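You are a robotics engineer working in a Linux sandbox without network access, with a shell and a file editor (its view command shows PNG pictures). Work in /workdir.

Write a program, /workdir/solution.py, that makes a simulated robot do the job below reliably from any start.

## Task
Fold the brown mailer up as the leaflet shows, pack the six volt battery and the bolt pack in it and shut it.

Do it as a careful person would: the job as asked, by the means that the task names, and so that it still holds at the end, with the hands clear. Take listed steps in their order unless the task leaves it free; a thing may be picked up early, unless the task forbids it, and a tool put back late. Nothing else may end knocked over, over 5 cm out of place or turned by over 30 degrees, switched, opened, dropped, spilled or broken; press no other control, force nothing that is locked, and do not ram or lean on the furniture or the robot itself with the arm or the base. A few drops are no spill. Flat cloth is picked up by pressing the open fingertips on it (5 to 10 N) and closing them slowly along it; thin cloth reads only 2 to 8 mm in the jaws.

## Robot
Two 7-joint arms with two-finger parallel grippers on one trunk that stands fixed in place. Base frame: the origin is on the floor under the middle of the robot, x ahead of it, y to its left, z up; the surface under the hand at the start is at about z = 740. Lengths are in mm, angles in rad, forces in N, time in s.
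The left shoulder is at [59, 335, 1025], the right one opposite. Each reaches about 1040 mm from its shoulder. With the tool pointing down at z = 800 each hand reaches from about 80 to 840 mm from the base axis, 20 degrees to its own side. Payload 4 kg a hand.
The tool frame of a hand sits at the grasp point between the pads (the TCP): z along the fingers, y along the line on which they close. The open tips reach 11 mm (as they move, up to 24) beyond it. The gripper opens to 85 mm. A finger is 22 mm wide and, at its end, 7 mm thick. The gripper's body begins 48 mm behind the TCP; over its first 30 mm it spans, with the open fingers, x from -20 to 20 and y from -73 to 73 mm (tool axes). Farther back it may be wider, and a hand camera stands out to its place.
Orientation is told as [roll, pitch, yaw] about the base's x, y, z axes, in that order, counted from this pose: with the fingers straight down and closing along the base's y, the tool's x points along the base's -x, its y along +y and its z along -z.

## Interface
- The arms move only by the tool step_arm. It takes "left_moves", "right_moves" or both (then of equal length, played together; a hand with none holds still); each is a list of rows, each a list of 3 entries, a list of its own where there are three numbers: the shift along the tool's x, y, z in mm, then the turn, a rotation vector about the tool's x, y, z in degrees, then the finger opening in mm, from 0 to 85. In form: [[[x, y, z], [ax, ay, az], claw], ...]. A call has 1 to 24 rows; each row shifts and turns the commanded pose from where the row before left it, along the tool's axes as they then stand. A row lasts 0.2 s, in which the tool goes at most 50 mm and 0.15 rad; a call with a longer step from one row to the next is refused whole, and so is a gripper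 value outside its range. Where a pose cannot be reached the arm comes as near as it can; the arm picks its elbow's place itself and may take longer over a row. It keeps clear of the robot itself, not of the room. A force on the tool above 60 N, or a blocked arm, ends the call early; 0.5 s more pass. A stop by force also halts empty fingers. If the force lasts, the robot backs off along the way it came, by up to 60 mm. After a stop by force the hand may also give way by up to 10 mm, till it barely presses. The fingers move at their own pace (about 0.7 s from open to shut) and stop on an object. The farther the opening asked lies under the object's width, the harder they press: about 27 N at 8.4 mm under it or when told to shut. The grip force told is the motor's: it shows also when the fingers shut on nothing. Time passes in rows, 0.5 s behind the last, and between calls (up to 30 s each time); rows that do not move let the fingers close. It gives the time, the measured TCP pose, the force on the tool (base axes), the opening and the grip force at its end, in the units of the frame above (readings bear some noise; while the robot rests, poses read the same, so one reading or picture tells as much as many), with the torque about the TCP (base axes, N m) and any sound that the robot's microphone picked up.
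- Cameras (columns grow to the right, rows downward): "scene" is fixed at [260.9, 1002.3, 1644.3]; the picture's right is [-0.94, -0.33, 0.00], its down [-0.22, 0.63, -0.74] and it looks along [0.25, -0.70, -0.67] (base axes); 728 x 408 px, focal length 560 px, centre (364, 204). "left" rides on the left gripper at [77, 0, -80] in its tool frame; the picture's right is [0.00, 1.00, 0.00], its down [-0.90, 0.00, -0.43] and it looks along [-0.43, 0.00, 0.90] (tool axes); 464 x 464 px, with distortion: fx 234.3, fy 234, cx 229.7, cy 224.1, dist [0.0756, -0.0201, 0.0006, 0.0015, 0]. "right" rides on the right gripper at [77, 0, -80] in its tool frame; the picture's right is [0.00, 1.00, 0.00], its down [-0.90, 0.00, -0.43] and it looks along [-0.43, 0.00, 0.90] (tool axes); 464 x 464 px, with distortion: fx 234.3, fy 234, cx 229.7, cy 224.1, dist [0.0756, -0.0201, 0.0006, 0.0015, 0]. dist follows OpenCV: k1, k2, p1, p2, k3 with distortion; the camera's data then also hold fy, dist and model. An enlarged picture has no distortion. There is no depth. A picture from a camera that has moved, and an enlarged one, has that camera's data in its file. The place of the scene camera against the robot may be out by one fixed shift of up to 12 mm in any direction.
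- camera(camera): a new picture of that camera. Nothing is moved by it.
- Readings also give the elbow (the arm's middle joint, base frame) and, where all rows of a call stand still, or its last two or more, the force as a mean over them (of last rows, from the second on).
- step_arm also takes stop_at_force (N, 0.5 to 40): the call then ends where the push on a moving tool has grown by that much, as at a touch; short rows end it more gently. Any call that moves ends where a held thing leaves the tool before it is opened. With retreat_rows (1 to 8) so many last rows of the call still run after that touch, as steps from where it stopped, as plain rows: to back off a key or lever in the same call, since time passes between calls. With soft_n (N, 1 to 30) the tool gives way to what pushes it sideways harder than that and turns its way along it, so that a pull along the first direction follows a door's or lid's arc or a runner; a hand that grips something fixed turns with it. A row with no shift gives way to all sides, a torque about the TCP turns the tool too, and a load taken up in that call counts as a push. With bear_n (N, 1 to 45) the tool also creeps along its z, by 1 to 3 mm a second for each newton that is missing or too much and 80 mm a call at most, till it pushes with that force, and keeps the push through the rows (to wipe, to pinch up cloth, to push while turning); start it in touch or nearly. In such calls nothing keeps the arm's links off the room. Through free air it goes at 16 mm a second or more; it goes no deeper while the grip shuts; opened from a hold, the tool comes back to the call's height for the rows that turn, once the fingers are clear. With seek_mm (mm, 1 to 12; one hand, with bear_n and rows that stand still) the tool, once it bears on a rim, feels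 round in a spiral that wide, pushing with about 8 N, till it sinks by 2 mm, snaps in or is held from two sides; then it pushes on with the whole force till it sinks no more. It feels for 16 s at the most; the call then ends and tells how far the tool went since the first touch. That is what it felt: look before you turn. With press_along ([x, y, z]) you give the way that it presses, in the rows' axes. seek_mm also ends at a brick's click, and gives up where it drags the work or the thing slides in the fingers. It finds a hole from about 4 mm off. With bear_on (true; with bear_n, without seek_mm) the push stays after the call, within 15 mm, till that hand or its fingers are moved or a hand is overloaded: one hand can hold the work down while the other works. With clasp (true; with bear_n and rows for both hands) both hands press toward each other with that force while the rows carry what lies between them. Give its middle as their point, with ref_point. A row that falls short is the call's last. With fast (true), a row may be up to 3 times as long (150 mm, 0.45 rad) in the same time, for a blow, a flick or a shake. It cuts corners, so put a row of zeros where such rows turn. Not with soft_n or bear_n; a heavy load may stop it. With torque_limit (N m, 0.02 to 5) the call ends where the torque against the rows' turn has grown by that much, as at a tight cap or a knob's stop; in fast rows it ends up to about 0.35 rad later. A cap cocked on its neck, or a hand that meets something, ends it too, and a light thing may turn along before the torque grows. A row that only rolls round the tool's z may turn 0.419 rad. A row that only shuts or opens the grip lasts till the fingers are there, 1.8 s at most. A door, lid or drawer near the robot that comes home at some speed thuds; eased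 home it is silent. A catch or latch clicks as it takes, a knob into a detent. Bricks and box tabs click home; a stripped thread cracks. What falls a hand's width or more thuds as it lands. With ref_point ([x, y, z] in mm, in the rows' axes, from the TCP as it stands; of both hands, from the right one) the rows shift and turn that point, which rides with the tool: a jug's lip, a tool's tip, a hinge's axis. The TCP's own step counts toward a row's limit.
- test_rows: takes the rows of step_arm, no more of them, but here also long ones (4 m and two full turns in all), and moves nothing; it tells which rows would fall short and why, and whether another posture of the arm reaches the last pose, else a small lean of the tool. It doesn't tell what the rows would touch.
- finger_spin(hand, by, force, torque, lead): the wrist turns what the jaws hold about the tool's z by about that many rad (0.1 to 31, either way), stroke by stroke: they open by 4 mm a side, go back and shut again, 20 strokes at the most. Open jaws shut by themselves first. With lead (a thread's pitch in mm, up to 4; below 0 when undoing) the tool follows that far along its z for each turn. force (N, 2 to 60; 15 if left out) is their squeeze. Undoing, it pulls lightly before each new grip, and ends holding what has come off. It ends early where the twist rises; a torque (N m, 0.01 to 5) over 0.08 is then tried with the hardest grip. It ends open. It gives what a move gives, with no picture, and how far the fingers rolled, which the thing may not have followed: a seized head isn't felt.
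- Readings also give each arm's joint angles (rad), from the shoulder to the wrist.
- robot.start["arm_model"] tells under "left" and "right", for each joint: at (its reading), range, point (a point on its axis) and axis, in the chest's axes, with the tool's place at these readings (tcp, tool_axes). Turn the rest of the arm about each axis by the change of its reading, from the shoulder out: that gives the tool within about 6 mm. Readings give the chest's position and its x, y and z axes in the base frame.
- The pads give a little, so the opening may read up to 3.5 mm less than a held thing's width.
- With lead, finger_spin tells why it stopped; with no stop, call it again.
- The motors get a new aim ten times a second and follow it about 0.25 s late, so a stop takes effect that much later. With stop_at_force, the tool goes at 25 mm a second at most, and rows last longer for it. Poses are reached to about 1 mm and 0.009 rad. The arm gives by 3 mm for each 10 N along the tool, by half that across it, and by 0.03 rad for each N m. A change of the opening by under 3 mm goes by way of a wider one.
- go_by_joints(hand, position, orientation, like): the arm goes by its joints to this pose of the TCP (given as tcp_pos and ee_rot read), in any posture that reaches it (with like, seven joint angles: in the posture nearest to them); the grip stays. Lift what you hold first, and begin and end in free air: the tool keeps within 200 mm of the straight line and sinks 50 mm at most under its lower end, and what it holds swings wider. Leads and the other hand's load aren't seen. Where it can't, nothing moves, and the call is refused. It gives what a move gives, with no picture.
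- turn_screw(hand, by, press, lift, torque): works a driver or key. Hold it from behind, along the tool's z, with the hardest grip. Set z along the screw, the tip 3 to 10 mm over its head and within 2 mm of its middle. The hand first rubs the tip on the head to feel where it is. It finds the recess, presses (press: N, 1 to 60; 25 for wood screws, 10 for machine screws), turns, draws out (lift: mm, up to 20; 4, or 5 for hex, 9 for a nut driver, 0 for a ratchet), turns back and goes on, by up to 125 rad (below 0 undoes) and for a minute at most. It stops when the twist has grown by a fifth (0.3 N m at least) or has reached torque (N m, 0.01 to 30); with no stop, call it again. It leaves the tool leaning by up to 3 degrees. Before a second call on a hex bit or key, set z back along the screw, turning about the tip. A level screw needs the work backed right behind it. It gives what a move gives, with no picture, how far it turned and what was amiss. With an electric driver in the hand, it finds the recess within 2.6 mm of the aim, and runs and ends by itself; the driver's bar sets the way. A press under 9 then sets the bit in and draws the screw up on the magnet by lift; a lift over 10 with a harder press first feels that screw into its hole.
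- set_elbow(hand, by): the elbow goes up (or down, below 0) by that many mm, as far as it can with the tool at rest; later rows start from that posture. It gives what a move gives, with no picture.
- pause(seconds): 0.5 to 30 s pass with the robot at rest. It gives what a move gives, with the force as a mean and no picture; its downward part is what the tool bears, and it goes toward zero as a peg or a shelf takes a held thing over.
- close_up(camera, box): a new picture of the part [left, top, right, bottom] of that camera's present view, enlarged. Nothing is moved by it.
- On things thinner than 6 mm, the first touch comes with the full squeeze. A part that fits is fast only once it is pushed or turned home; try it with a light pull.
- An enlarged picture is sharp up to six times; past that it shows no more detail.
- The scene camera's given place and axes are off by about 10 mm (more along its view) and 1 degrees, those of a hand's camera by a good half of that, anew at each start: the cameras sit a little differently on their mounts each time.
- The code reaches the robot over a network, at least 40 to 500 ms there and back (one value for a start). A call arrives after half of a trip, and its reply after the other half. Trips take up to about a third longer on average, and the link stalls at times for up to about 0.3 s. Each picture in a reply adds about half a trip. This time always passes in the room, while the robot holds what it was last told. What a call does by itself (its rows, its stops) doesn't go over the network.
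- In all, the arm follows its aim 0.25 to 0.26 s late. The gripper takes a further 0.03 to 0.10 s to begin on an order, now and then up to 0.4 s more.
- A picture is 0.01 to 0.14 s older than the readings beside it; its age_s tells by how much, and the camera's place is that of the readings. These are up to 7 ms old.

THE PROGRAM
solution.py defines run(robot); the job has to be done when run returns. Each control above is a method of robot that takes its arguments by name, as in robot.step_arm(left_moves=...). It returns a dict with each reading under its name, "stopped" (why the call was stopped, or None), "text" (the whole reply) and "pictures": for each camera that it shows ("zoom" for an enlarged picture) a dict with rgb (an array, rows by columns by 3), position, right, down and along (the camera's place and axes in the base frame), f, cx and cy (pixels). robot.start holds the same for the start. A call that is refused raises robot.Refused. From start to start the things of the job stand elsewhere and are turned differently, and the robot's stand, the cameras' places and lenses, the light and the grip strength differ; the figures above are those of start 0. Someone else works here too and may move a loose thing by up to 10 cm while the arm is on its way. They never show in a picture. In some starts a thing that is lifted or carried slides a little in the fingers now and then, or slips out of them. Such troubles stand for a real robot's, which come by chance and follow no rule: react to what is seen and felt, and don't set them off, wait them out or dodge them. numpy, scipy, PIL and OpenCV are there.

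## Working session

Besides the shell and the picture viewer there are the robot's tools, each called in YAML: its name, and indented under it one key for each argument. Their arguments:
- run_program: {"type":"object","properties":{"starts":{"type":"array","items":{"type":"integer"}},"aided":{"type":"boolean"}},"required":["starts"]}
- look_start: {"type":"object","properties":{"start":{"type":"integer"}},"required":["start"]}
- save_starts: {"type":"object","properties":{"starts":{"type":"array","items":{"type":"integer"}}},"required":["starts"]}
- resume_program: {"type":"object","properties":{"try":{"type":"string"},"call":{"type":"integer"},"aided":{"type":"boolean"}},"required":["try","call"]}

Start 0 reads:
time: 0.0
left_tcp_pos: [482.5, 250.0, 1036.8]
left_ee_rot: [0.0, 0.0, 0.002]
left_ft_force: [-0.2, 0.3, 0.1]
left_moment: [0.02, 0.01, 0.02]
left_finger_gap: 84.9
left_grip_force: 0.0
left_joint angles: [-0.276, 0.379, -0.665, 1.506, 0.237, 1.339, 2.731]
left_elbow: [204.5, 380.2, 1417.8]
right_tcp_pos: [523.6, -144.8, 998.9]
right_ee_rot: [-0.002, 0.0, 0.002]
right_ft_force: [0.4, 0.2, 0.5]
right_moment: [0.0, -0.02, 0.01]
right_finger_gap: 85.1
right_grip_force: 0.0
right_joint angles: [0.023, 0.564, -0.611, 1.351, 0.323, 1.326, 2.505]
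right_elbow: [282.5, -330.6, 1381.7]
chest position: [-0.1, 0.1, 1024.8]
chest axes: [[1.0, 0.0004, 0.0], [-0.0004, 1.0, 0.0], [0.0, 0.0, 1.0]]
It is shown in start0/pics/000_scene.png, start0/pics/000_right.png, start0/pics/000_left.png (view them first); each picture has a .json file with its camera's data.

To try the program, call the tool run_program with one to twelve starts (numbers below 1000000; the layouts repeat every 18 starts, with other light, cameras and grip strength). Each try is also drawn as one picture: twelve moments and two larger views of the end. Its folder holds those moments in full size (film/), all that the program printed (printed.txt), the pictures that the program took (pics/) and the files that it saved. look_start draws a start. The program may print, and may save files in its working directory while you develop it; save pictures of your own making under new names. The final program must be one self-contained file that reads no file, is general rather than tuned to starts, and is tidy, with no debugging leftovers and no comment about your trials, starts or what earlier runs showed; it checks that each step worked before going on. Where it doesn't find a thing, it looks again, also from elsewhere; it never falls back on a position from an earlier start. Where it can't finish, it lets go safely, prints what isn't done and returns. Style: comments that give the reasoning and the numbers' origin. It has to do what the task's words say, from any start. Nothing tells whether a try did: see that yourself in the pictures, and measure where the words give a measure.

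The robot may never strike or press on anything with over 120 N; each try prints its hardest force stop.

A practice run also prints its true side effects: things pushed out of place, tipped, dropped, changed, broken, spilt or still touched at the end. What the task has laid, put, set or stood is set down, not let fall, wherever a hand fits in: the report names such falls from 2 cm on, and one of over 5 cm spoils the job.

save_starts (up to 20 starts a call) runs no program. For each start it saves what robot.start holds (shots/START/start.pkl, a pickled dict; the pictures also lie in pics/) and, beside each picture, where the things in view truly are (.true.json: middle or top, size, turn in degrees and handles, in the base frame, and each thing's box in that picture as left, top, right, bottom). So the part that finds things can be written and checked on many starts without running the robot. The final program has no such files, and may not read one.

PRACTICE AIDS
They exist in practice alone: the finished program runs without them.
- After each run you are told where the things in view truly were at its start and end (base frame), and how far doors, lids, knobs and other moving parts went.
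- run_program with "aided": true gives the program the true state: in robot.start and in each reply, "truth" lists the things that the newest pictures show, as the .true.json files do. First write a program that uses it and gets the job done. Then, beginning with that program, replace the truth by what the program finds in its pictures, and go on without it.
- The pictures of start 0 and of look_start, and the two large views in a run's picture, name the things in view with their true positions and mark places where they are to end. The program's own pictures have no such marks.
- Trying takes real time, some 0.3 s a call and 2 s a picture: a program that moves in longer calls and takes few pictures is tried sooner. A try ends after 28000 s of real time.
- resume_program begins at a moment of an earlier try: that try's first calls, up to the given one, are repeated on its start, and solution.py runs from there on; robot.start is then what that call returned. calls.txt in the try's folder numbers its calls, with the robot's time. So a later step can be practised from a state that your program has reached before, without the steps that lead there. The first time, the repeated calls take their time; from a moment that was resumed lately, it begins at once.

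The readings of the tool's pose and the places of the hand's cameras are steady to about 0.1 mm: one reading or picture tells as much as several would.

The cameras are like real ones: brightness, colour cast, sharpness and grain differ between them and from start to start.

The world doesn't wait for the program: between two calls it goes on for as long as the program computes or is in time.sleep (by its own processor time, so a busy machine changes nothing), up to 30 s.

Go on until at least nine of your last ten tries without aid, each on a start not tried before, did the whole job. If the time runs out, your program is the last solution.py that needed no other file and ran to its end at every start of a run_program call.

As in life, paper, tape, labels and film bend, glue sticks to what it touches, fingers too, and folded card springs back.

```bash
cd /workdir; ls -laR . | head -50; cat start0/pics/*.json; nproc; free -g; python3 -c "import sys,cv2,scipy,numpy;print(sys.version,cv2.__version__,scipy.__version__,numpy.__version__)"; pip list 2>/dev/null
```

```text
.:
total 16
drwxr-xr-x  4 agent agent 4096 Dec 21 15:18 .
drwxr-xr-x 22 root  root  4096 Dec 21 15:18 ..
drwxr-xr-x  2 agent agent 4096 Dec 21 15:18 pics
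drwxr-xr-x  3 agent agent 4096 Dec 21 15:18 start0

./pics:
total 8
drwxr-xr-x 2 agent agent 4096 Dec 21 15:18 .
drwxr-xr-x 4 agent agent 4096 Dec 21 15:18 ..

./start0:
total 12
drwxr-xr-x 3 agent agent 4096 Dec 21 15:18 .
drwxr-xr-x 4 agent agent 4096 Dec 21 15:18 ..
drwxr-xr-x 2 agent agent 4096 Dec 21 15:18 pics

./start0/pics:
total 944
drwxr-xr-x 2 agent agent   4096 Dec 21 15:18 .
drwxr-xr-x 3 agent agent   4096 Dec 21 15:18 ..
-rw-r--r-- 1 agent agent    270 Jan  1  1970 000_left.json
-rw-r--r-- 1 agent agent 268322 Jan  1  1970 000_left.png
-rw-r--r-- 1 agent agent    270 Jan  1  1970 000_right.json
-rw-r--r-- 1 agent agent 269292 Jan  1  1970 000_right.png
-rw-r--r-- 1 agent agent    197 Jan  1  1970 000_scene.json
-rw-r--r-- 1 agent agent 405270 Jan  1  1970 000_scene.png
{"position": [405.6, 249.9, 1117.1], "right": [-0.0012, 1.0, 0.001], "down": [0.9024, 0.0007, 0.4309], "along": [0.4309, 0.0014, -0.9024], "f": 234.3, "cx": 229.7, "cy": 224.1, "fy": 234.0, "dist": [0.0756, -0.0201, 0.0006, 0.0015, 0], "model": "radial", "age_s": 0.037}{"position": [446.7, -145.3, 1078.2], "right": [-0.0014, 1.0, -0.0006], "down": [0.9023, 0.0015, 0.4311], "along": [0.4311, 0.0, -0.9023], "f": 234.3, "cx": 229.7, "cy": 224.1, "fy": 234.0, "dist": [0.0756, -0.0201, 0.0006, 0.0015, 0], "model": "radial", "age_s": 0.021}{"position": [260.9, 1002.3, 1644.3], "right": [-0.9434, -0.3318, 0.0], "down": [-0.2217, 0.6304, -0.744], "along": [0.2468, -0.7018, -0.6682], "f": 560.5, "cx": 364.0, "cy": 204.0, "age_s": 0.045}2
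               total        used        free      shared  buff/cache   available
Mem:               3           0           3           0           0           3
Swap:              0           0           0
3.13.15 (main, Aug  5 2026, 12:25:43) [GCC 15.3.0] 4.12.0 1.16.1 2.3.5
```

View /workdir/start0/pics/000_scene.png

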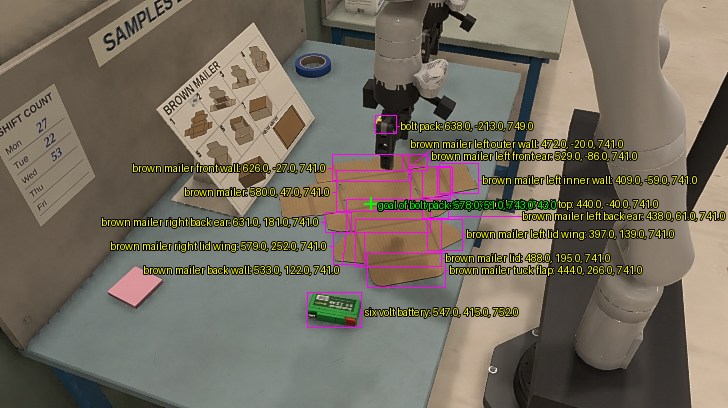

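View /workdir/start0/pics/000_right.png

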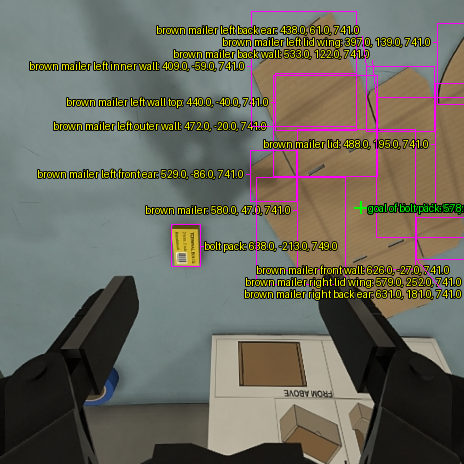

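View /workdir/start0/pics/000_left.png

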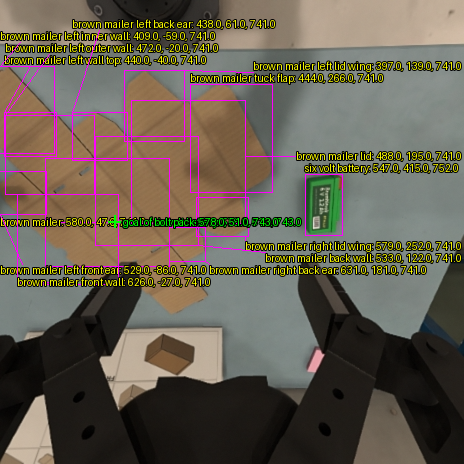

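save_starts:
  starts: [0,1,2,3,4,5,6,7,8,9,10,11,12,13,14,15,16,17]

```text
shots/0: start.pkl, pics/000_scene.true.json, pics/000_right.true.json, pics/000_left.true.json
shots/1: start.pkl, pics/000_scene.true.json, pics/000_right.true.json, pics/000_left.true.json
shots/2: start.pkl, pics/000_scene.true.json, pics/000_right.true.json, pics/000_left.true.json
shots/3: start.pkl, pics/000_scene.true.json, pics/000_right.true.json, pics/000_left.true.json
shots/4: start.pkl, pics/000_scene.true.json, pics/000_right.true.json, pics/000_left.true.json
shots/5: start.pkl, pics/000_scene.true.json, pics/000_right.true.json, pics/000_left.true.json
shots/6: start.pkl, pics/000_scene.true.json, pics/000_right.true.json, pics/000_left.true.json
shots/7: start.pkl, pics/000_scene.true.json, pics/000_right.true.json, pics/000_left.true.json
shots/8: start.pkl, pics/000_scene.true.json, pics/000_right.true.json, pics/000_left.true.json
shots/9: start.pkl, pics/000_scene.true.json, pics/000_right.true.json, pics/000_left.true.json
shots/10: start.pkl, pics/000_scene.true.json, pics/000_right.true.json, pics/000_left.true.json
shots/11: start.pkl, pics/000_scene.true.json, pics/000_right.true.json, pics/000_left.true.json
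shots/12: start.pkl, pics/000_scene.true.json, pics/000_right.true.json, pics/000_left.true.json
shots/13: start.pkl, pics/000_scene.true.json, pics/000_right.true.json, pics/000_left.true.json
shots/14: start.pkl, pics/000_scene.true.json, pics/000_right.true.json, pics/000_left.true.json
shots/15: start.pkl, pics/000_scene.true.json, pics/000_right.true.json, pics/000_left.true.json
shots/16: start.pkl, pics/000_scene.true.json, pics/000_right.true.json, pics/000_left.true.json
shots/17: start.pkl, pics/000_scene.true.json, pics/000_right.true.json, pics/000_left.true.json
```

```bash
cd /workdir; ls shots/0 shots/0/pics; python3 -c "
import json
d=json.load(open('shots/0/pics/000_scene.true.json'))
print(type(d))
for t in (d if isinstance(d,list) else d.items()): print(t)
import pickle
s=pickle.load(open('shots/0/start.pkl','rb'))
for k,v in s.items():
    if k!='pictures': print(k,':',v)
for k,v in s['pictures'].items(): print(k,{a:b for a,b in v.items() if a!='rgb'})
"
```

```text
shots/0:
pics
start.pkl

shots/0/pics:
000_left.json
000_left.png
000_left.true.json
000_right.json
000_right.png
000_right.true.json
000_scene.json
000_scene.png
000_scene.true.json
<class 'dict'>
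('time_s', 0.0)
('things', [{'name': 'brown mailer', 'centre': [580.0, 47.0, 741.0], 'size': [186.0, 108.0, 3.0], 'yaw': 32.0, 'tilt': 0, 'foot_top_z': [740.0, 743.0], 'box': [336, 170, 422, 211]}, {'name': 'six volt battery', 'centre': [547.0, 415.0, 752.0], 'size': [97.0, 50.0, 24.0], 'yaw': 8.0, 'tilt': 0, 'foot_top_z': [740.0, 764.0], 'box': [307, 292, 361, 327]}, {'name': 'brown mailer inside', 'top': [578.0, 51.0, 743.0], 'size': [142.0, 81.0], 'yaw': 32.0}, {'name': 'bolt pack', 'centre': [638.0, -213.0, 749.0], 'size': [66.0, 40.0, 18.0], 'yaw': -1.0, 'tilt': 0, 'foot_top_z': [740.0, 758.0], 'box': [375, 115, 396, 133]}, {'name': 'brown mailer left front ear', 'centre': [529.0, -86.0, 741.0], 'handles': [[512.0, -93.0, 741.0]], 'moves': 'turns', 'axis': [-0.53, 0.85, 0.0], 'pivot': [550.0, -76.0, 741.0], 'now': -0.0, 'shut_open': [90.0, 0.0], 'box': [402, 154, 427, 170]}, {'name': 'brown mailer left wall top', 'centre': [440.0, -40.0, 741.0], 'moves': 'turns', 'axis': [-0.53, 0.85, 0.0], 'pivot': [443.0, -38.0, 741.0], 'now': 0.0, 'shut_open': [90.0, 0.0], 'box': [437, 167, 452, 194]}, {'name': 'brown mailer left outer wall', 'centre': [472.0, -20.0, 741.0], 'moves': 'turns', 'axis': [-0.53, 0.85, 0.0], 'pivot': [501.0, -2.0, 741.0], 'now': -0.0, 'shut_open': [90.0, 0.0], 'box': [410, 166, 450, 199]}, {'name': 'brown mailer left inner wall', 'centre': [409.0, -59.0, 741.0], 'handles': [[387.0, -73.0, 741.0]], 'moves': 'turns', 'axis': [-0.53, 0.85, 0.0], 'pivot': [437.0, -41.0, 741.0], 'now': 0.0, 'shut_open': [90.0, 0.0], 'box': [439, 163, 478, 193]}, {'name': 'brown mailer tuck flap', 'centre': [444.0, 266.0, 741.0], 'handles': [[432.0, 285.0, 741.0]], 'moves': 'turns', 'axis': [0.85, 0.53, 0.0], 'pivot': [460.0, 240.0, 741.0], 'now': -0.0, 'shut_open': [90.0,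 0.0], 'box': [367, 253, 445, 287]}, {'name': 'brown mailer lid', 'centre': [488.0, 195.0, 741.0], 'moves': 'turns', 'axis': [0.85, 0.53, 0.0], 'pivot': [516.0, 151.0, 741.0], 'now': -0.0, 'shut_open': [90.0, 0.0], 'box': [355, 219, 441, 266]}, {'name': 'brown mailer front wall', 'centre': [626.0, -27.0, 741.0], 'moves': 'turns', 'axis': [-0.85, -0.53, 0.0], 'pivot': [608.0, 1.0, 741.0], 'now': 0.0, 'shut_open': [90.0, 0.0], 'box': [332, 154, 408, 181]}, {'name': 'brown mailer right lid wing', 'centre': [579.0, 252.0, 741.0], 'handles': [[596.0, 274.0, 741.0]], 'moves': 'turns', 'axis': [0.53, -0.85, 0.0], 'pivot': [559.0, 237.0, 741.0], 'now': 0.0, 'shut_open': [90.0, 0.0], 'box': [333, 232, 364, 264]}, {'name': 'brown mailer back wall', 'centre': [533.0, 122.0, 741.0], 'moves': 'turns', 'axis': [0.85, 0.53, 0.0], 'pivot': [552.0, 93.0, 741.0], 'now': -0.0, 'shut_open': [90.0, 0.0], 'box': [346, 199, 430, 232]}, {'name': 'brown mailer left lid wing', 'centre': [397.0, 139.0, 741.0], 'handles': [[370.0, 134.0, 741.0]], 'moves': 'turns', 'axis': [-0.53, 0.85, 0.0], 'pivot': [419.0, 151.0, 741.0], 'now': 0.0, 'shut_open': [90.0, 0.0], 'box': [427, 219, 462, 250]}, {'name': 'brown mailer right back ear', 'centre': [631.0, 181.0, 741.0], 'handles': [[648.0, 187.0, 741.0]], 'moves': 'turns', 'axis': [0.53, -0.85, 0.0], 'pivot': [610.0, 170.0, 741.0], 'now': 0.0, 'shut_open': [90.0, 0.0], 'box': [325, 212, 351, 232]}, {'name': 'brown mailer left back ear', 'centre': [438.0, 61.0, 741.0], 'handles': [[424.0, 48.0, 741.0]], 'moves': 'turns', 'axis': [-0.53, 0.85, 0.0], 'pivot': [457.0, 75.0, 741.0], 'now': 0.0, 'shut_open': [90.0, 0.0], 'box': [422, 197, 448, 218]}])
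stopped : None
text : time: 0.0
left_tcp_pos: [482.5, 250.0, 1036.8]
left_ee_rot: [0.0, 0.0, 0.002]
left_ft_force: [-0.2, 0.3, 0.1]
left_moment: [0.02, 0.01, 0.02]
left_finger_gap: 84.9
left_grip_force: 0.0
left_joint angles: [-0.276, 0.379, -0.665, 1.506, 0.237, 1.339, 2.731]
left_elbow: [204.5, 380.2, 1417.8]
right_tcp_pos: [523.6, -144.8, 998.9]
right_ee_rot: [-0.002, 0.0, 0.002]
right_ft_force: [0.4, 0.2, 0.5]
right_moment: [0.0, -0.02, 0.01]
right_finger_gap: 85.1
right_grip_force: 0.0
right_joint angles: [0.023, 0.564, -0.611, 1.351, 0.323, 1.326, 2.505]
right_elbow: [282.5, -330.6, 1381.7]
chest position: [-0.1, 0.1, 1024.8]
chest axes: [[1.0, 0.0004, 0.0], [-0.0004, 1.0, 0.0], [0.0, 0.0, 1.0]]
time : 0.0
left_tcp_pos : [482.5, 250.0, 1036.8]
left_ee_rot : [0.0, 0.0, 0.002]
left_ft_force : [-0.2, 0.3, 0.1]
left_moment : [0.02, 0.01, 0.02]
left_finger_gap : 84.9
left_grip_force : 0.0
left_joint angles : [-0.276, 0.379, -0.665, 1.506, 0.237, 1.339, 2.731]
left_elbow : [204.5, 380.2, 1417.8]
right_tcp_pos : [523.6, -144.8, 998.9]
right_ee_rot : [-0.002, 0.0, 0.002]
right_ft_force : [0.4, 0.2, 0.5]
right_moment : [0.0, -0.02, 0.01]
right_finger_gap : 85.1
right_grip_force : 0.0
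right_joint angles : [0.023, 0.564, -0.611, 1.351, 0.323, 1.326, 2.505]
right_elbow : [282.5, -330.6, 1381.7]
chest position : [-0.1, 0.1, 1024.8]
chest axes : [[1.0, 0.0004, 0.0], [-0.0004, 1.0, 0.0], [0.0, 0.0, 1.0]]
arm_model : {'left': {'at': [-0.27559, 0.37856, -0.66532, 1.50622, 0.23667, 1.33867, 2.73127], 'range': [[-3.05433, 3.05433], [-2.19911, 2.19911], [-3.05433, 3.05433], [0.03491, 2.53073], [-3.05433, 3.05433], [-2.04204, 2.04204], [-3.05433, 3.05433]], 'point': [[60.0, 330.0, -128.4], [58.5, 335.2, 0.0], [131.6, 362.5, 195.5], [204.3, 377.8, 392.4], [388.2, 291.2, 345.9], [482.7, 249.9, 321.5], [482.6, 249.8, 154.1]], 'axis': [[0.0, 0.0, -1.0], [-0.2721, 0.9623, 0.0], [0.3557, 0.1006, 0.9292], [0.3378, 0.9131, -0.2282], [0.8926, -0.3878, -0.2302], [0.3985, 0.9172, 0.0001], [0.0, 0.0001, -1.0]], 'slides': [False, False, False, False, False, False, False], 'tcp': [482.6, 249.8, 12.0], 'tool_axes': [[-1.0, -0.0005, 0.0], [-0.0005, 1.0, 0.0001], [0.0, 0.0001, -1.0]]}, 'right': {'at': [0.02269, 0.56322, -0.61104, 1.35036, 0.32254, 1.32715, 2.5042], 'range': [[-3.05433, 3.05433], [-2.19911, 2.19911], [-3.05433, 3.05433], [0.03491, 2.53073], [-3.05433, 3.05433], [-2.04204, 2.04204], [-3.05433, 3.05433]], 'point': [[60.0, -330.0, -128.4], [60.1, -335.4, 0.0], [172.6, -339.2, 177.9], [281.7, -331.5, 357.7], [440.9, -205.9, 309.3], [523.4, -144.6, 283.6], [523.4, -144.7, 116.2]], 'axis': [[0.0, 0.0, 1.0], [-0.0227, 0.9997, 0.0], [-0.5338, -0.0121, -0.8455], [-0.5036, 0.8078, 0.3063], [-0.7796, -0.5777, 0.2418], [-0.5956, 0.8033, -0.0013], [-0.0003, 0.0014, 1.0]], 'slides': [False, False, False, False, False, False, False], 'tcp': [523.4, -144.9, -25.9], 'tool_axes': [[-1.0, -0.0007, -0.0003], [-0.0007, 1.0, -0.0014], [0.0003, -0.0014, -1.0]]}}
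scene {'position': array([ 260.9, 1002.3, 1644.3]), 'right': array([-0.9434, -0.3318,  0.    ]), 'down': array([-0.2217,  0.6304, -0.744 ]), 'along': array([ 0.2468, -0.7018, -0.6682]), 'f': 560.5, 'cx': 364.0, 'cy': 204.0, 'age_s': 0.045}
right {'position': array([ 446.7, -145.3, 1078.2]), 'right': array([-1.4e-03,  1.0e+00, -6.0e-04]), 'down': array([0.9023, 0.0015, 0.4311]), 'along': array([ 0.4311,  0.    , -0.9023]), 'f': 234.3, 'cx': 229.7, 'cy': 224.1, 'fy': 234.0, 'dist': array([ 0.0756, -0.0201,  0.0006,  0.0015,  0.    ]), 'model': 'radial', 'age_s': 0.021}
left {'position': array([ 405.6,  249.9, 1117.1]), 'right': array([-0.0012,  1.    ,  0.001 ]), 'down': array([9.024e-01, 7.000e-04, 4.309e-01]), 'along': array([ 0.4309,  0.0014, -0.9024]), 'f': 234.3, 'cx': 229.7, 'cy': 224.1, 'fy': 234.0, 'dist': array([ 0.0756, -0.0201,  0.0006,  0.0015,  0.    ]), 'model': 'radial', 'age_s': 0.037}
```

```bash
cd /workdir; mkdir -p tmp; python3 -c "
import cv2,numpy as np
ims=[cv2.imread(f'shots/{i}/pics/000_scene.png') for i in range(18)]
for k in range(3):
    g=np.vstack([np.hstack(ims[k*6+r*2:k*6+r*2+2]) for r in range(3)])
    cv2.imwrite(f'tmp/sc{k}.png',g)
"
```

```text
(no output)
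```

View /workdir/tmp/sc0.png

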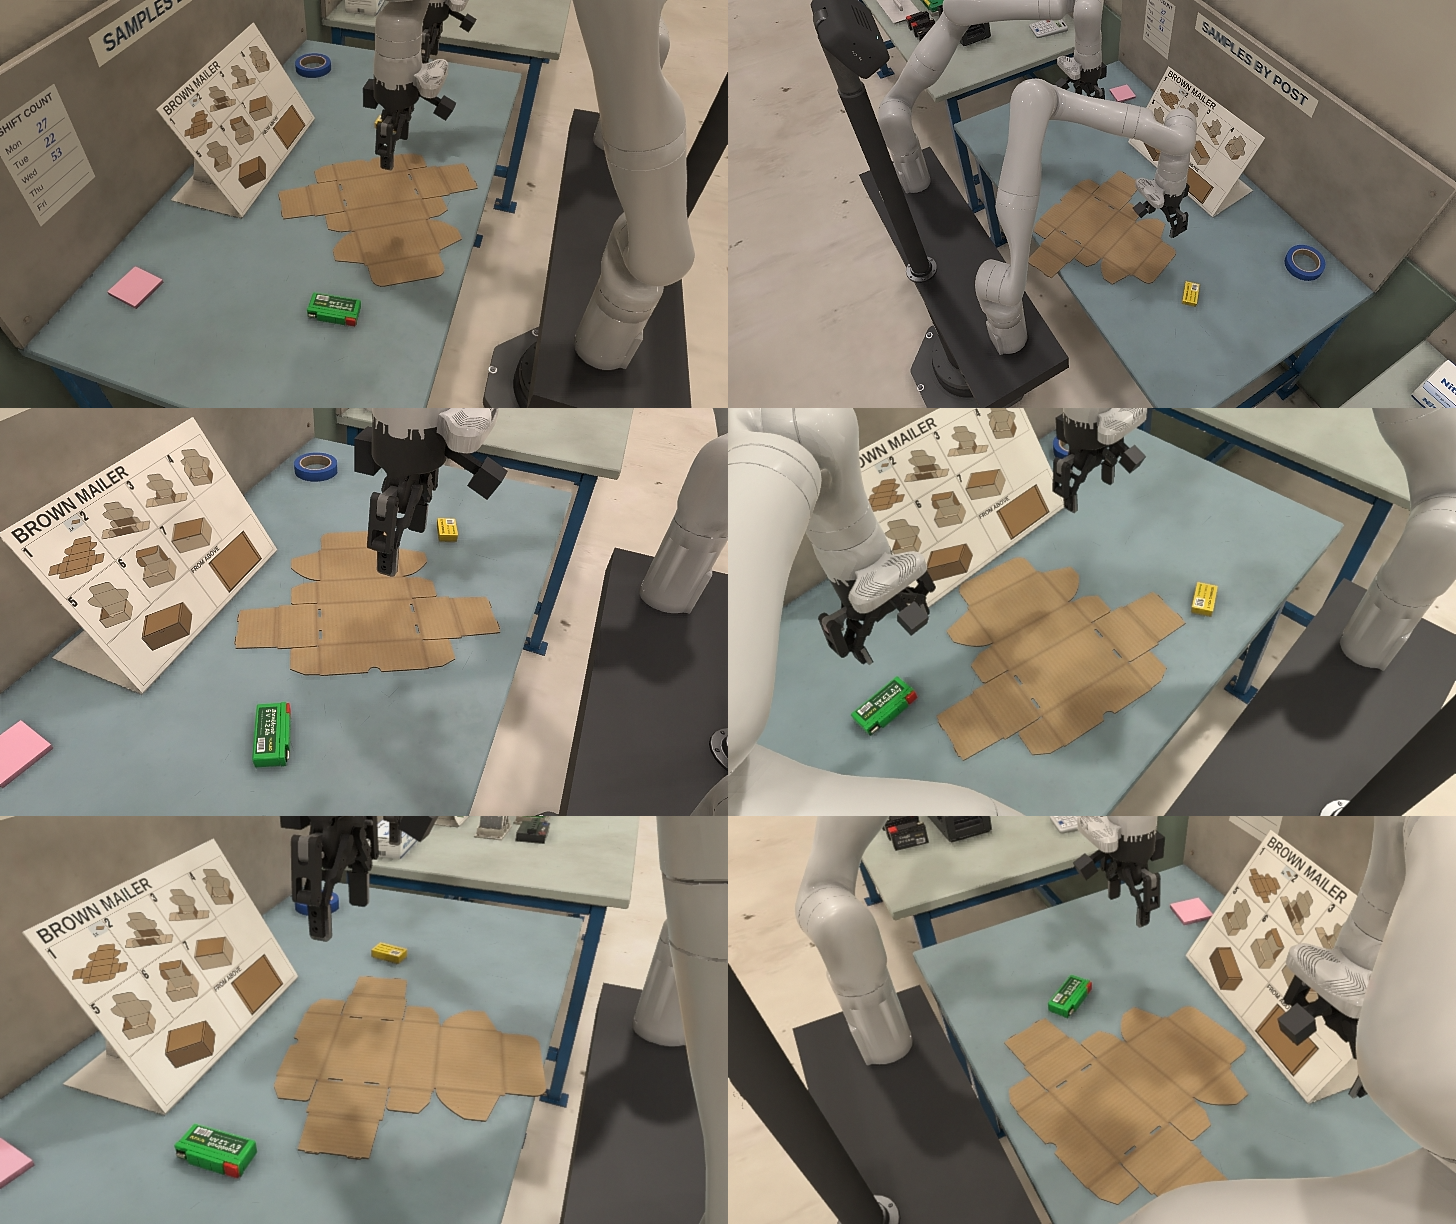

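View /workdir/tmp/sc1.png

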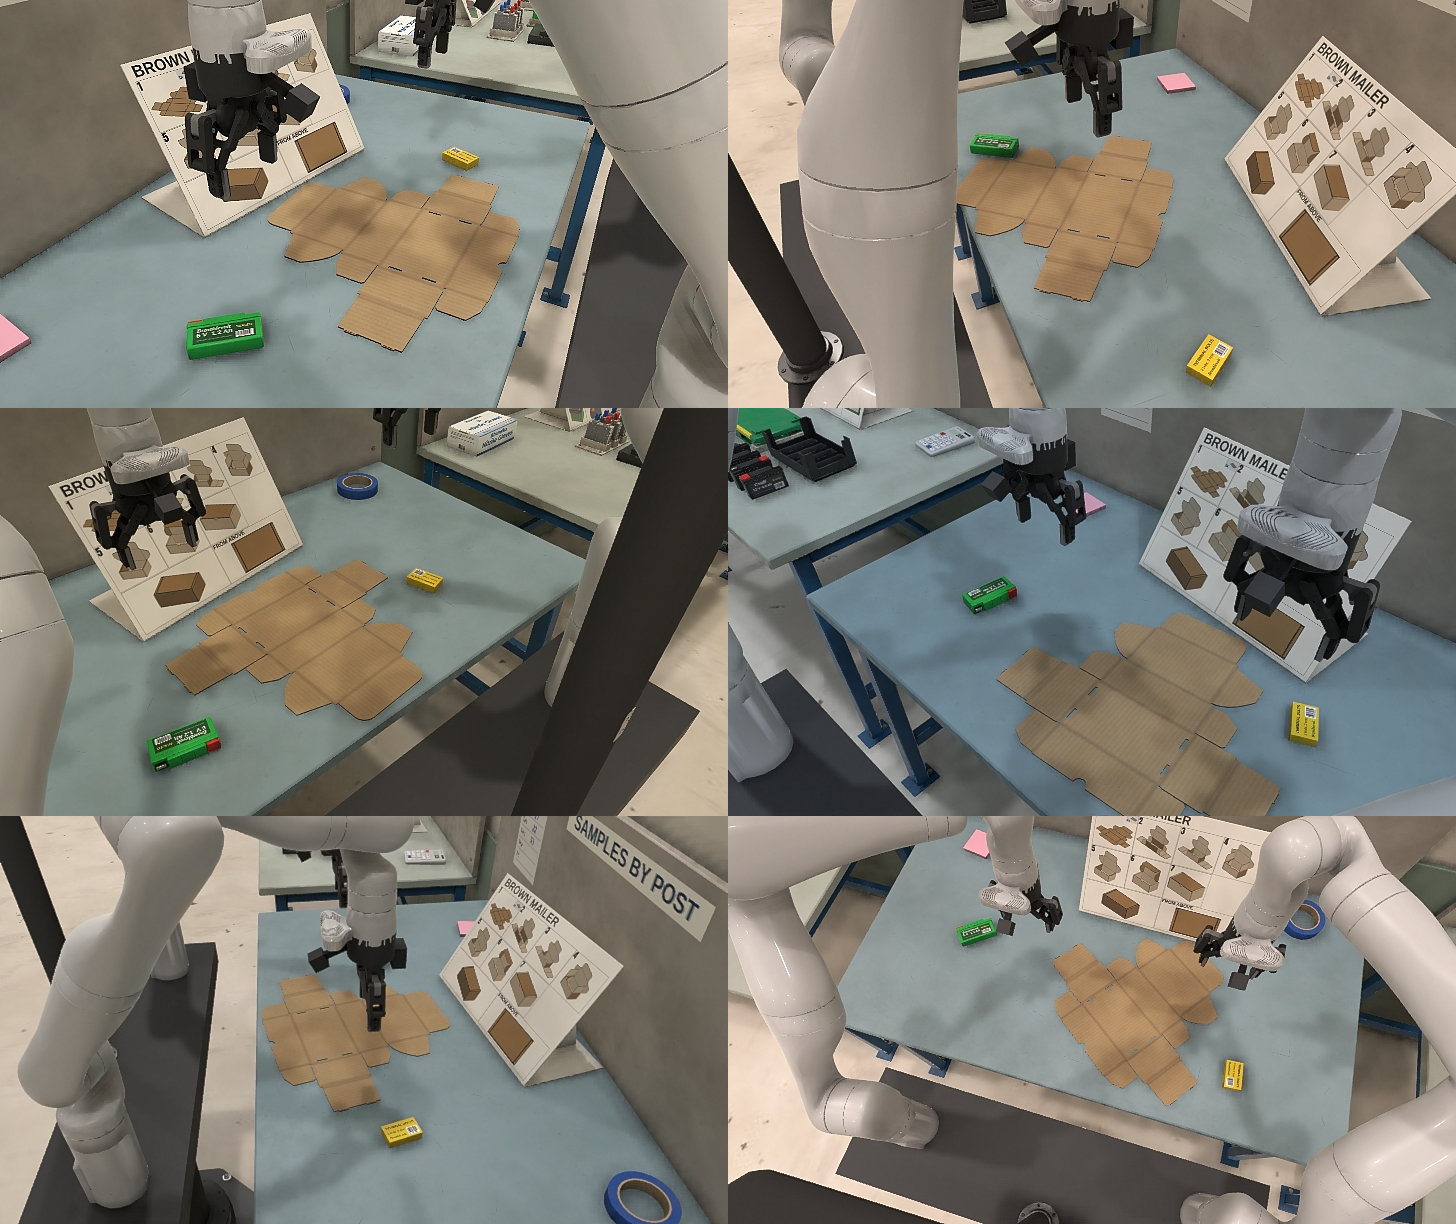

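View /workdir/tmp/sc2.png

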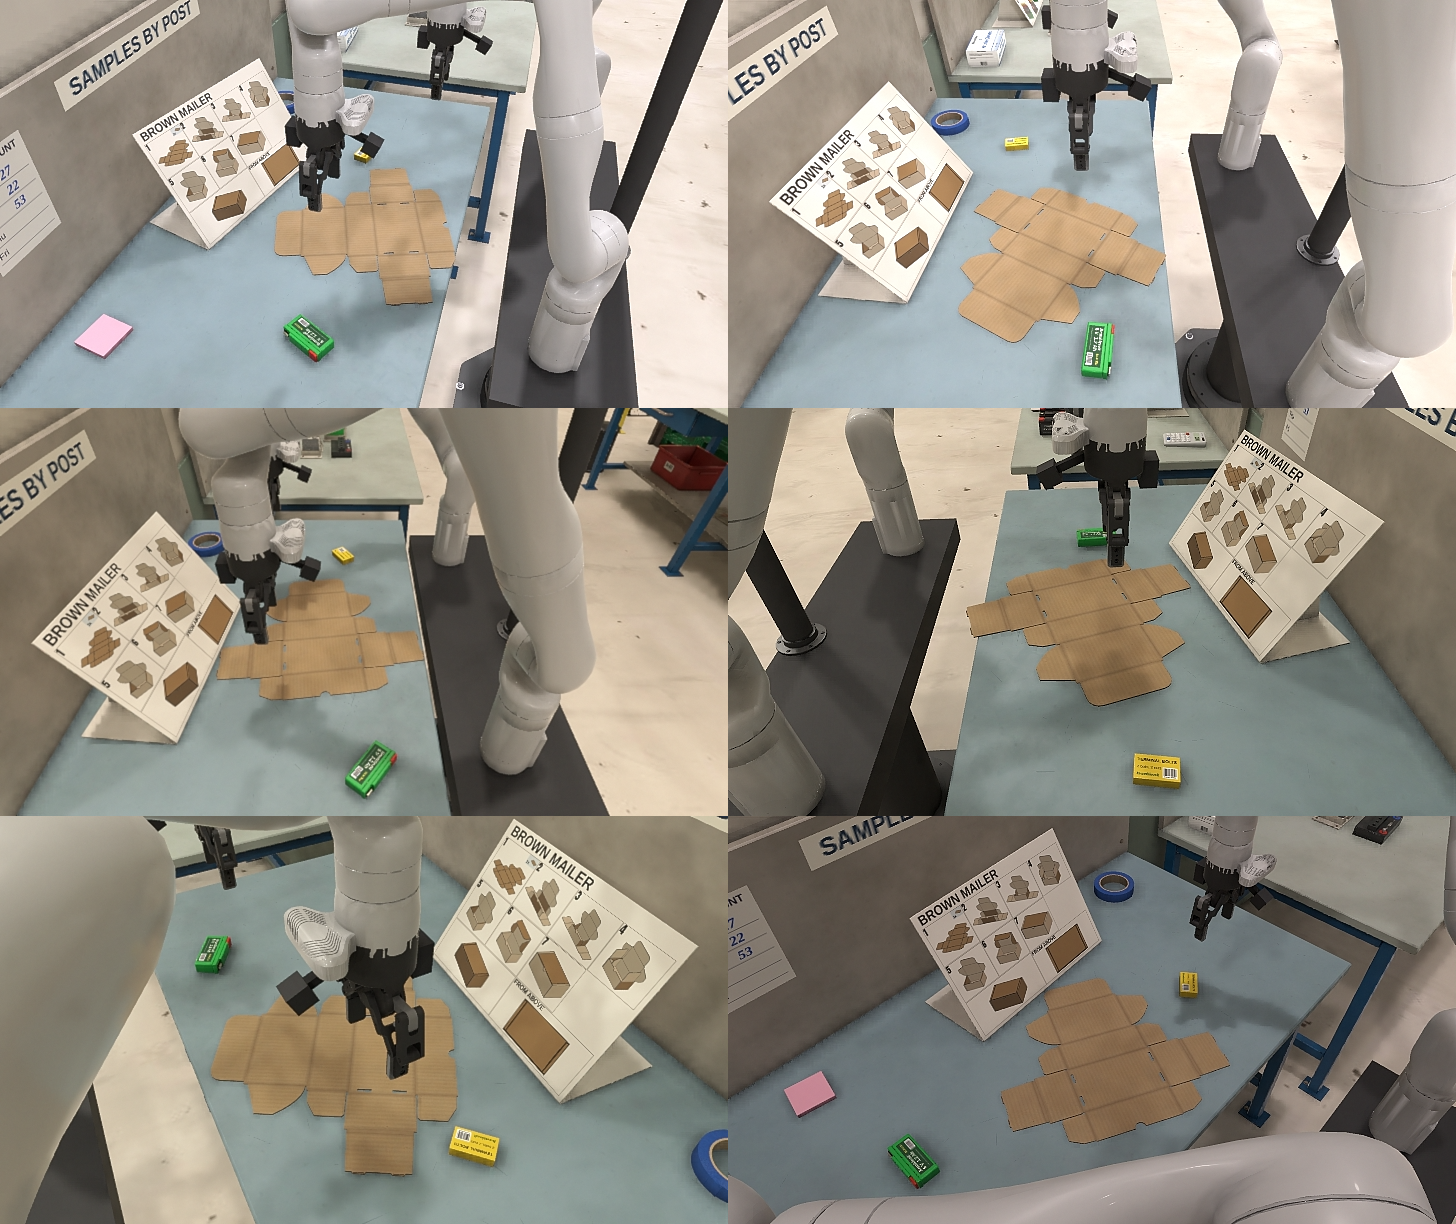

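```bash
cd /workdir; python3 -c "
import json,pickle
for i in range(18):
    T={}
    for c in ['scene','left','right']:
        for t in json.load(open(f'shots/{i}/pics/000_{c}.true.json'))['things']: T[t['name']]=t
    s=pickle.load(open(f'shots/{i}/start.pkl','rb'))
    print(i, s['left_tcp_pos'], s['right_tcp_pos'], s['chest position'], s['pictures']['scene']['position'], len(T))
    for n,t in T.items():
        if 'size' in t: print('    ',n,t.get('centre',t.get('top')),t['size'],t['yaw'])
    print('    lid',T['brown mailer lid']['centre'],T['brown mailer lid']['axis'])
"
```

```text
0 [482.5, 250.0, 1036.8] [523.6, -144.8, 998.9] [-0.1, 0.1, 1024.8] [ 260.9 1002.3 1644.3] 16
     brown mailer [580.0, 47.0, 741.0] [186.0, 108.0, 3.0] 32.0
     six volt battery [547.0, 415.0, 752.0] [97.0, 50.0, 24.0] 8.0
     brown mailer inside [578.0, 51.0, 743.0] [142.0, 81.0] 32.0
     bolt pack [638.0, -213.0, 749.0] [66.0, 40.0, 18.0] -1.0
    lid [488.0, 195.0, 741.0] [0.85, 0.53, 0.0]
1 [541.6, 45.3, 1070.0] [496.9, -382.4, 1011.0] [0.0, 0.1, 1024.7] [ -156.4 -1021.   2170. ] 16
     brown mailer [454.0, -105.0, 741.0] [186.0, 108.0, 3.0] -161.0
     six volt battery [381.0, 178.0, 752.0] [97.0, 50.0, 24.0] 3.0
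     brown mailer inside [455.0, -108.0, 743.0] [142.0, 81.0] -161.0
     bolt pack [555.0, -489.0, 749.0] [66.0, 40.0, 18.0] 43.0
    lid [512.0, -269.0, 741.0] [-0.94, -0.33, 0.0]
2 [435.9, 146.3, 1061.1] [485.6, -244.3, 1035.3] [0.0, 0.3, 1024.8] [ 280.3  607.5 1413.9] 16
     brown mailer [553.0, -25.0, 741.0] [186.0, 108.0, 3.0] -150.0
     six volt battery [577.0, 260.0, 752.0] [97.0, 50.0, 24.0] 119.0
     brown mailer inside [554.0, -29.0, 743.0] [142.0, 81.0] -150.0
     bolt pack [510.0, -361.0, 749.0] [66.0, 40.0, 18.0] -67.0
    lid [639.0, -177.0, 741.0] [-0.87, -0.5, 0.0]
3 [550.7, 271.8, 977.6] [532.3, -111.7, 989.4] [0.0, -0.0, 1024.8] [  56.   432.4 1588. ] 16
     brown mailer [446.0, 52.0, 741.0] [186.0, 108.0, 3.0] -104.0
     six volt battery [625.0, 312.0, 752.0] [97.0, 50.0, 24.0] 91.0
     brown mailer inside [450.0, 51.0, 743.0] [142.0, 81.0] -104.0
     bolt pack [345.0, -230.0, 749.0] [66.0, 40.0, 18.0] 114.0
    lid [615.0, 9.0, 741.0] [-0.24, -0.97, 0.0]
4 [447.4, 106.1, 1071.2] [556.7, -385.0, 1013.8] [0.0, 0.0, 1024.8] [ 204.   580.1 1306.3] 16
     brown mailer [511.0, -87.0, 741.0] [186.0, 108.0, 3.0] 104.0
     six volt battery [596.0, 203.0, 752.0] [97.0, 50.0, 24.0] 3.0
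     brown mailer inside [508.0, -88.0, 743.0] [142.0, 81.0] 104.0
     bolt pack [591.0, -408.0, 749.0] [66.0, 40.0, 18.0] 173.0Traceback (most recent call last):
  File "<string>", line 11, in <module>
    print('    lid',T['brown mailer lid']['centre'],T['brown mailer lid']['axis'])
                    ~^^^^^^^^^^^^^^^^^^^^
KeyError: 'brown mailer lid'
```

```bash
cd /workdir; python3 -c "
import json,pickle,numpy as np
acc={}
for i in range(18):
    T={}
    for c in ['scene','left','right']:
        for t in json.load(open(f'shots/{i}/pics/000_{c}.true.json'))['things']: T[t['name']]=t
    s=pickle.load(open(f'shots/{i}/start.pkl','rb'))
    f=lambda n: (T[n]['centre'],T[n]['yaw'],T[n]['size']) if n in T else None
    print(i,f('brown mailer'),f('six volt battery'),f('bolt pack'), [n for n in T if 'mailer' not in n and n not in('six volt battery','bolt pack')])
    m=T['brown mailer'];a=np.radians(m['yaw']);R=np.array([[np.cos(a),np.sin(a),0],[-np.sin(a),np.cos(a),0],[0,0,1]])
    for n,t in T.items():
        if 'pivot' in t:
            acc.setdefault(n,[]).append(np.r_[R@(np.array(t['centre'])-m['centre']),R@(np.array(t['pivot'])-m['centre']),R@t['axis'],R@(np.array(t.get('handles',[t['centre']])[0])-m['centre']),t['shut_open']])
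np.set_printoptions(precision=1,suppress=True,linewidth=200)
for n,v in acc.items(): print(n.ljust(35),len(v),np.mean(v,0),np.std(v,0).max().round(1))
"
```

```text
0 ([580.0, 47.0, 741.0], 32.0, [186.0, 108.0, 3.0]) ([547.0, 415.0, 752.0], 8.0, [97.0, 50.0, 24.0]) ([638.0, -213.0, 749.0], -1.0, [66.0, 40.0, 18.0]) []
1 ([454.0, -105.0, 741.0], -161.0, [186.0, 108.0, 3.0]) ([381.0, 178.0, 752.0], 3.0, [97.0, 50.0, 24.0]) ([555.0, -489.0, 749.0], 43.0, [66.0, 40.0, 18.0]) []
2 ([553.0, -25.0, 741.0], -150.0, [186.0, 108.0, 3.0]) ([577.0, 260.0, 752.0], 119.0, [97.0, 50.0, 24.0]) ([510.0, -361.0, 749.0], -67.0, [66.0, 40.0, 18.0]) []
3 ([446.0, 52.0, 741.0], -104.0, [186.0, 108.0, 3.0]) ([625.0, 312.0, 752.0], 91.0, [97.0, 50.0, 24.0]) ([345.0, -230.0, 749.0], 114.0, [66.0, 40.0, 18.0]) []
4 ([511.0, -87.0, 741.0], 104.0, [186.0, 108.0, 3.0]) ([596.0, 203.0, 752.0], 3.0, [97.0, 50.0, 24.0]) ([591.0, -408.0, 749.0], 173.0, [66.0, 40.0, 18.0]) []
5 ([347.0, 9.0, 741.0], -78.0, [186.0, 108.0, 3.0]) ([414.0, 269.0, 752.0], -146.0, [97.0, 50.0, 24.0]) ([533.0, -317.0, 749.0], 25.0, [66.0, 40.0, 18.0]) ['leaflet']
6 ([406.0, 18.0, 741.0], -91.0, [186.0, 108.0, 3.0]) ([580.0, 339.0, 752.0], -140.0, [97.0, 50.0, 24.0]) ([452.0, -278.0, 749.0], -20.0, [66.0, 40.0, 18.0]) []
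7 ([475.0, 137.0, 741.0], 49.0, [186.0, 108.0, 3.0]) ([343.0, 402.0, 752.0], -35.0, [97.0, 50.0, 24.0]) ([468.0, -246.0, 749.0], 30.0, [66.0, 40.0, 18.0]) []
8 ([535.0, -88.0, 741.0], 94.0, [186.0, 108.0, 3.0]) ([382.0, 199.0, 752.0], 78.0, [97.0, 50.0, 24.0]) ([440.0, -371.0, 749.0], 16.0, [66.0, 40.0, 18.0]) ['leaflet']
9 ([463.0, -55.0, 741.0], -84.0, [186.0, 108.0, 3.0]) ([521.0, 342.0, 752.0], 170.0, [97.0, 50.0, 24.0]) ([652.0, -258.0, 749.0], 25.0, [66.0, 40.0, 18.0]) []
10 ([431.0, 26.0, 741.0], -78.0, [186.0, 108.0, 3.0]) ([589.0, 290.0, 752.0], -129.0, [97.0, 50.0, 24.0]) ([550.0, -287.0, 749.0], 13.0, [66.0, 40.0, 18.0]) []
11 ([444.0, -45.0, 741.0], -127.0, [186.0, 108.0, 3.0]) ([568.0, 390.0, 752.0], -52.0, [97.0, 50.0, 24.0]) ([381.0, -338.0, 749.0], -175.0, [66.0, 40.0, 18.0]) []
12 ([428.0, 70.0, 741.0], -70.0, [186.0, 108.0, 3.0]) ([514.0, 437.0, 752.0], -26.0, [97.0, 50.0, 24.0]) ([583.0, -198.0, 749.0], 75.0, [66.0, 40.0, 18.0]) []
13 ([509.0, -38.0, 741.0], -27.0, [186.0, 108.0, 3.0]) ([420.0, 260.0, 752.0], 86.0, [97.0, 50.0, 24.0]) ([681.0, -382.0, 749.0], 10.0, [66.0, 40.0, 18.0]) []
14 ([422.0, 74.0, 741.0], -173.0, [186.0, 108.0, 3.0]) ([314.0, 368.0, 752.0], 53.0, [97.0, 50.0, 24.0]) ([382.0, -329.0, 749.0], -57.0, [66.0, 40.0, 18.0]) []
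15 ([485.0, 98.0, 741.0], -164.0, [186.0, 108.0, 3.0]) ([531.0, 325.0, 752.0], 2.0, [97.0, 50.0, 24.0]) ([579.0, -325.0, 749.0], -10.0, [66.0, 40.0, 18.0]) []
16 ([631.0, -3.0, 741.0], 59.0, [186.0, 108.0, 3.0]) ([450.0, 389.0, 752.0], -122.0, [97.0, 50.0, 24.0]) ([654.0, -236.0, 749.0], 133.0, [66.0, 40.0, 18.0]) []
17 ([527.0, -59.0, 741.0], -117.0, [186.0, 108.0, 3.0]) ([675.0, 338.0, 752.0], -2.0, [97.0, 50.0, 24.0]) ([579.0, -372.0, 749.0], 127.0, [66.0, 40.0, 18.0]) []
brown mailer left front ear         12 [-113.7  -86.8    0.   -89.8  -88.9    0.    -0.     1.     0.  -131.8  -83.     0.    90.     0. ] 0.6
brown mailer left wall top          16 [-164.8   -0.2    0.  -161.2   -0.1    0.     0.     1.     0.  -164.8   -0.2    0.    90.     0. ] 0.7
brown mailer left outer wall        14 [-127.3   -0.1    0.   -93.1   -0.1    0.     0.     1.     0.  -127.3   -0.1    0.    90.     0. ] 0.5
brown mailer left inner wall        15 [-201.5   -0.1    0.  -168.1   -0.1    0.     0.     1.     0.  -227.3   -0.2    0.    90.     0. ] 1.0
brown mailer tuck flap              10 [  0.3 257.2   0.    0.2 226.8   0.    1.   -0.    0.    0.3 279.8   0.   90.    0. ] 1.5
brown mailer lid                    13 [  0.3 174.5   0.    0.2 121.9   0.    1.   -0.    0.    0.3 174.5   0.   90.    0. ] 1.0
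brown mailer front wall             9 [  0.3 -87.7   0.    0.2 -53.9   0.   -1.   -0.    0.    0.3 -87.7   0.   90.    0. ] 0.4
brown mailer right lid wing         13 [107.4 174.1   0.   82.3 172.5   0.   -0.   -1.    0.  133.1 184.    0.   90.    0. ] 0.9
brown mailer back wall              17 [ 0.2 87.9  0.   0.2 53.9  0.   1.  -0.   0.   0.2 87.9  0.  90.   0. ] 0.6
brown mailer left lid wing          15 [-106.7  174.4    0.   -81.5  172.8    0.     0.     1.     0.  -132.5  184.3    0.    90.     0. ] 0.8
brown mailer right back ear         16 [114.   86.4   0.   90.   88.6   0.   -0.   -1.    0.  132.   82.6   0.   90.    0. ] 0.6
brown mailer left back ear          16 [-113.6   86.4    0.   -89.8   88.6    0.     0.     1.     0.  -131.8   82.6    0.    90.     0. ] 0.6
brown mailer right wall top         14 [165.1  -0.4   0.  161.5  -0.3   0.   -0.   -1.    0.  165.1  -0.4   0.   90.    0. ] 0.8
brown mailer right inner wall       11 [201.8  -0.7   0.  168.4  -0.5   0.   -0.   -1.    0.  227.6  -0.9   0.   90.    0. ] 0.9
brown mailer right outer wall       12 [127.7  -0.3   0.   93.5  -0.2   0.   -0.   -1.    0.  127.7  -0.3   0.   90.    0. ] 0.7
brown mailer right front ear        11 [114.  -86.9   0.   90.  -89.2   0.   -0.   -1.    0.  132.  -83.    0.   90.    0. ] 0.7
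```

```bash
cd /workdir; cat > solution.py <<'EOF'
import numpy as np, cv2
def run(robot):
    print([m for m in dir(robot) if not m.startswith('_')])
    r=robot.close_up(camera='scene',box=[0,5,280,290])
    print(r['text'])
    r=robot.close_up(camera='scene',box=[30,50,170,190])
    r=robot.close_up(camera='scene',box=[120,20,260,160])
    r=robot.close_up(camera='scene',box=[70,130,210,270])
    r=robot.close_up(camera='scene',box=[225,110,510,280])
    r=robot.step_arm(left_moves=[[[0,0,-10],[0,0,0],85]])
    print(r['text']); print(r.keys(), r['pictures'].keys())
    r=robot.step_arm(left_moves=[[[0,0,-10],[0,0,0],0]]*3,right_moves=[[[0,0,-10],[0,0,0],0]]*3)
    print(r['text']); print(r.keys(), r['pictures'].keys())
    r=robot.test_rows(left_moves=[[[0,0,100],[0,0,90],0]])
    print(r['text']); print(r.keys())
    r=robot.pause(seconds=1)
    print(r['text']); print(r.keys())
EOF
```

```text
(no output)
```

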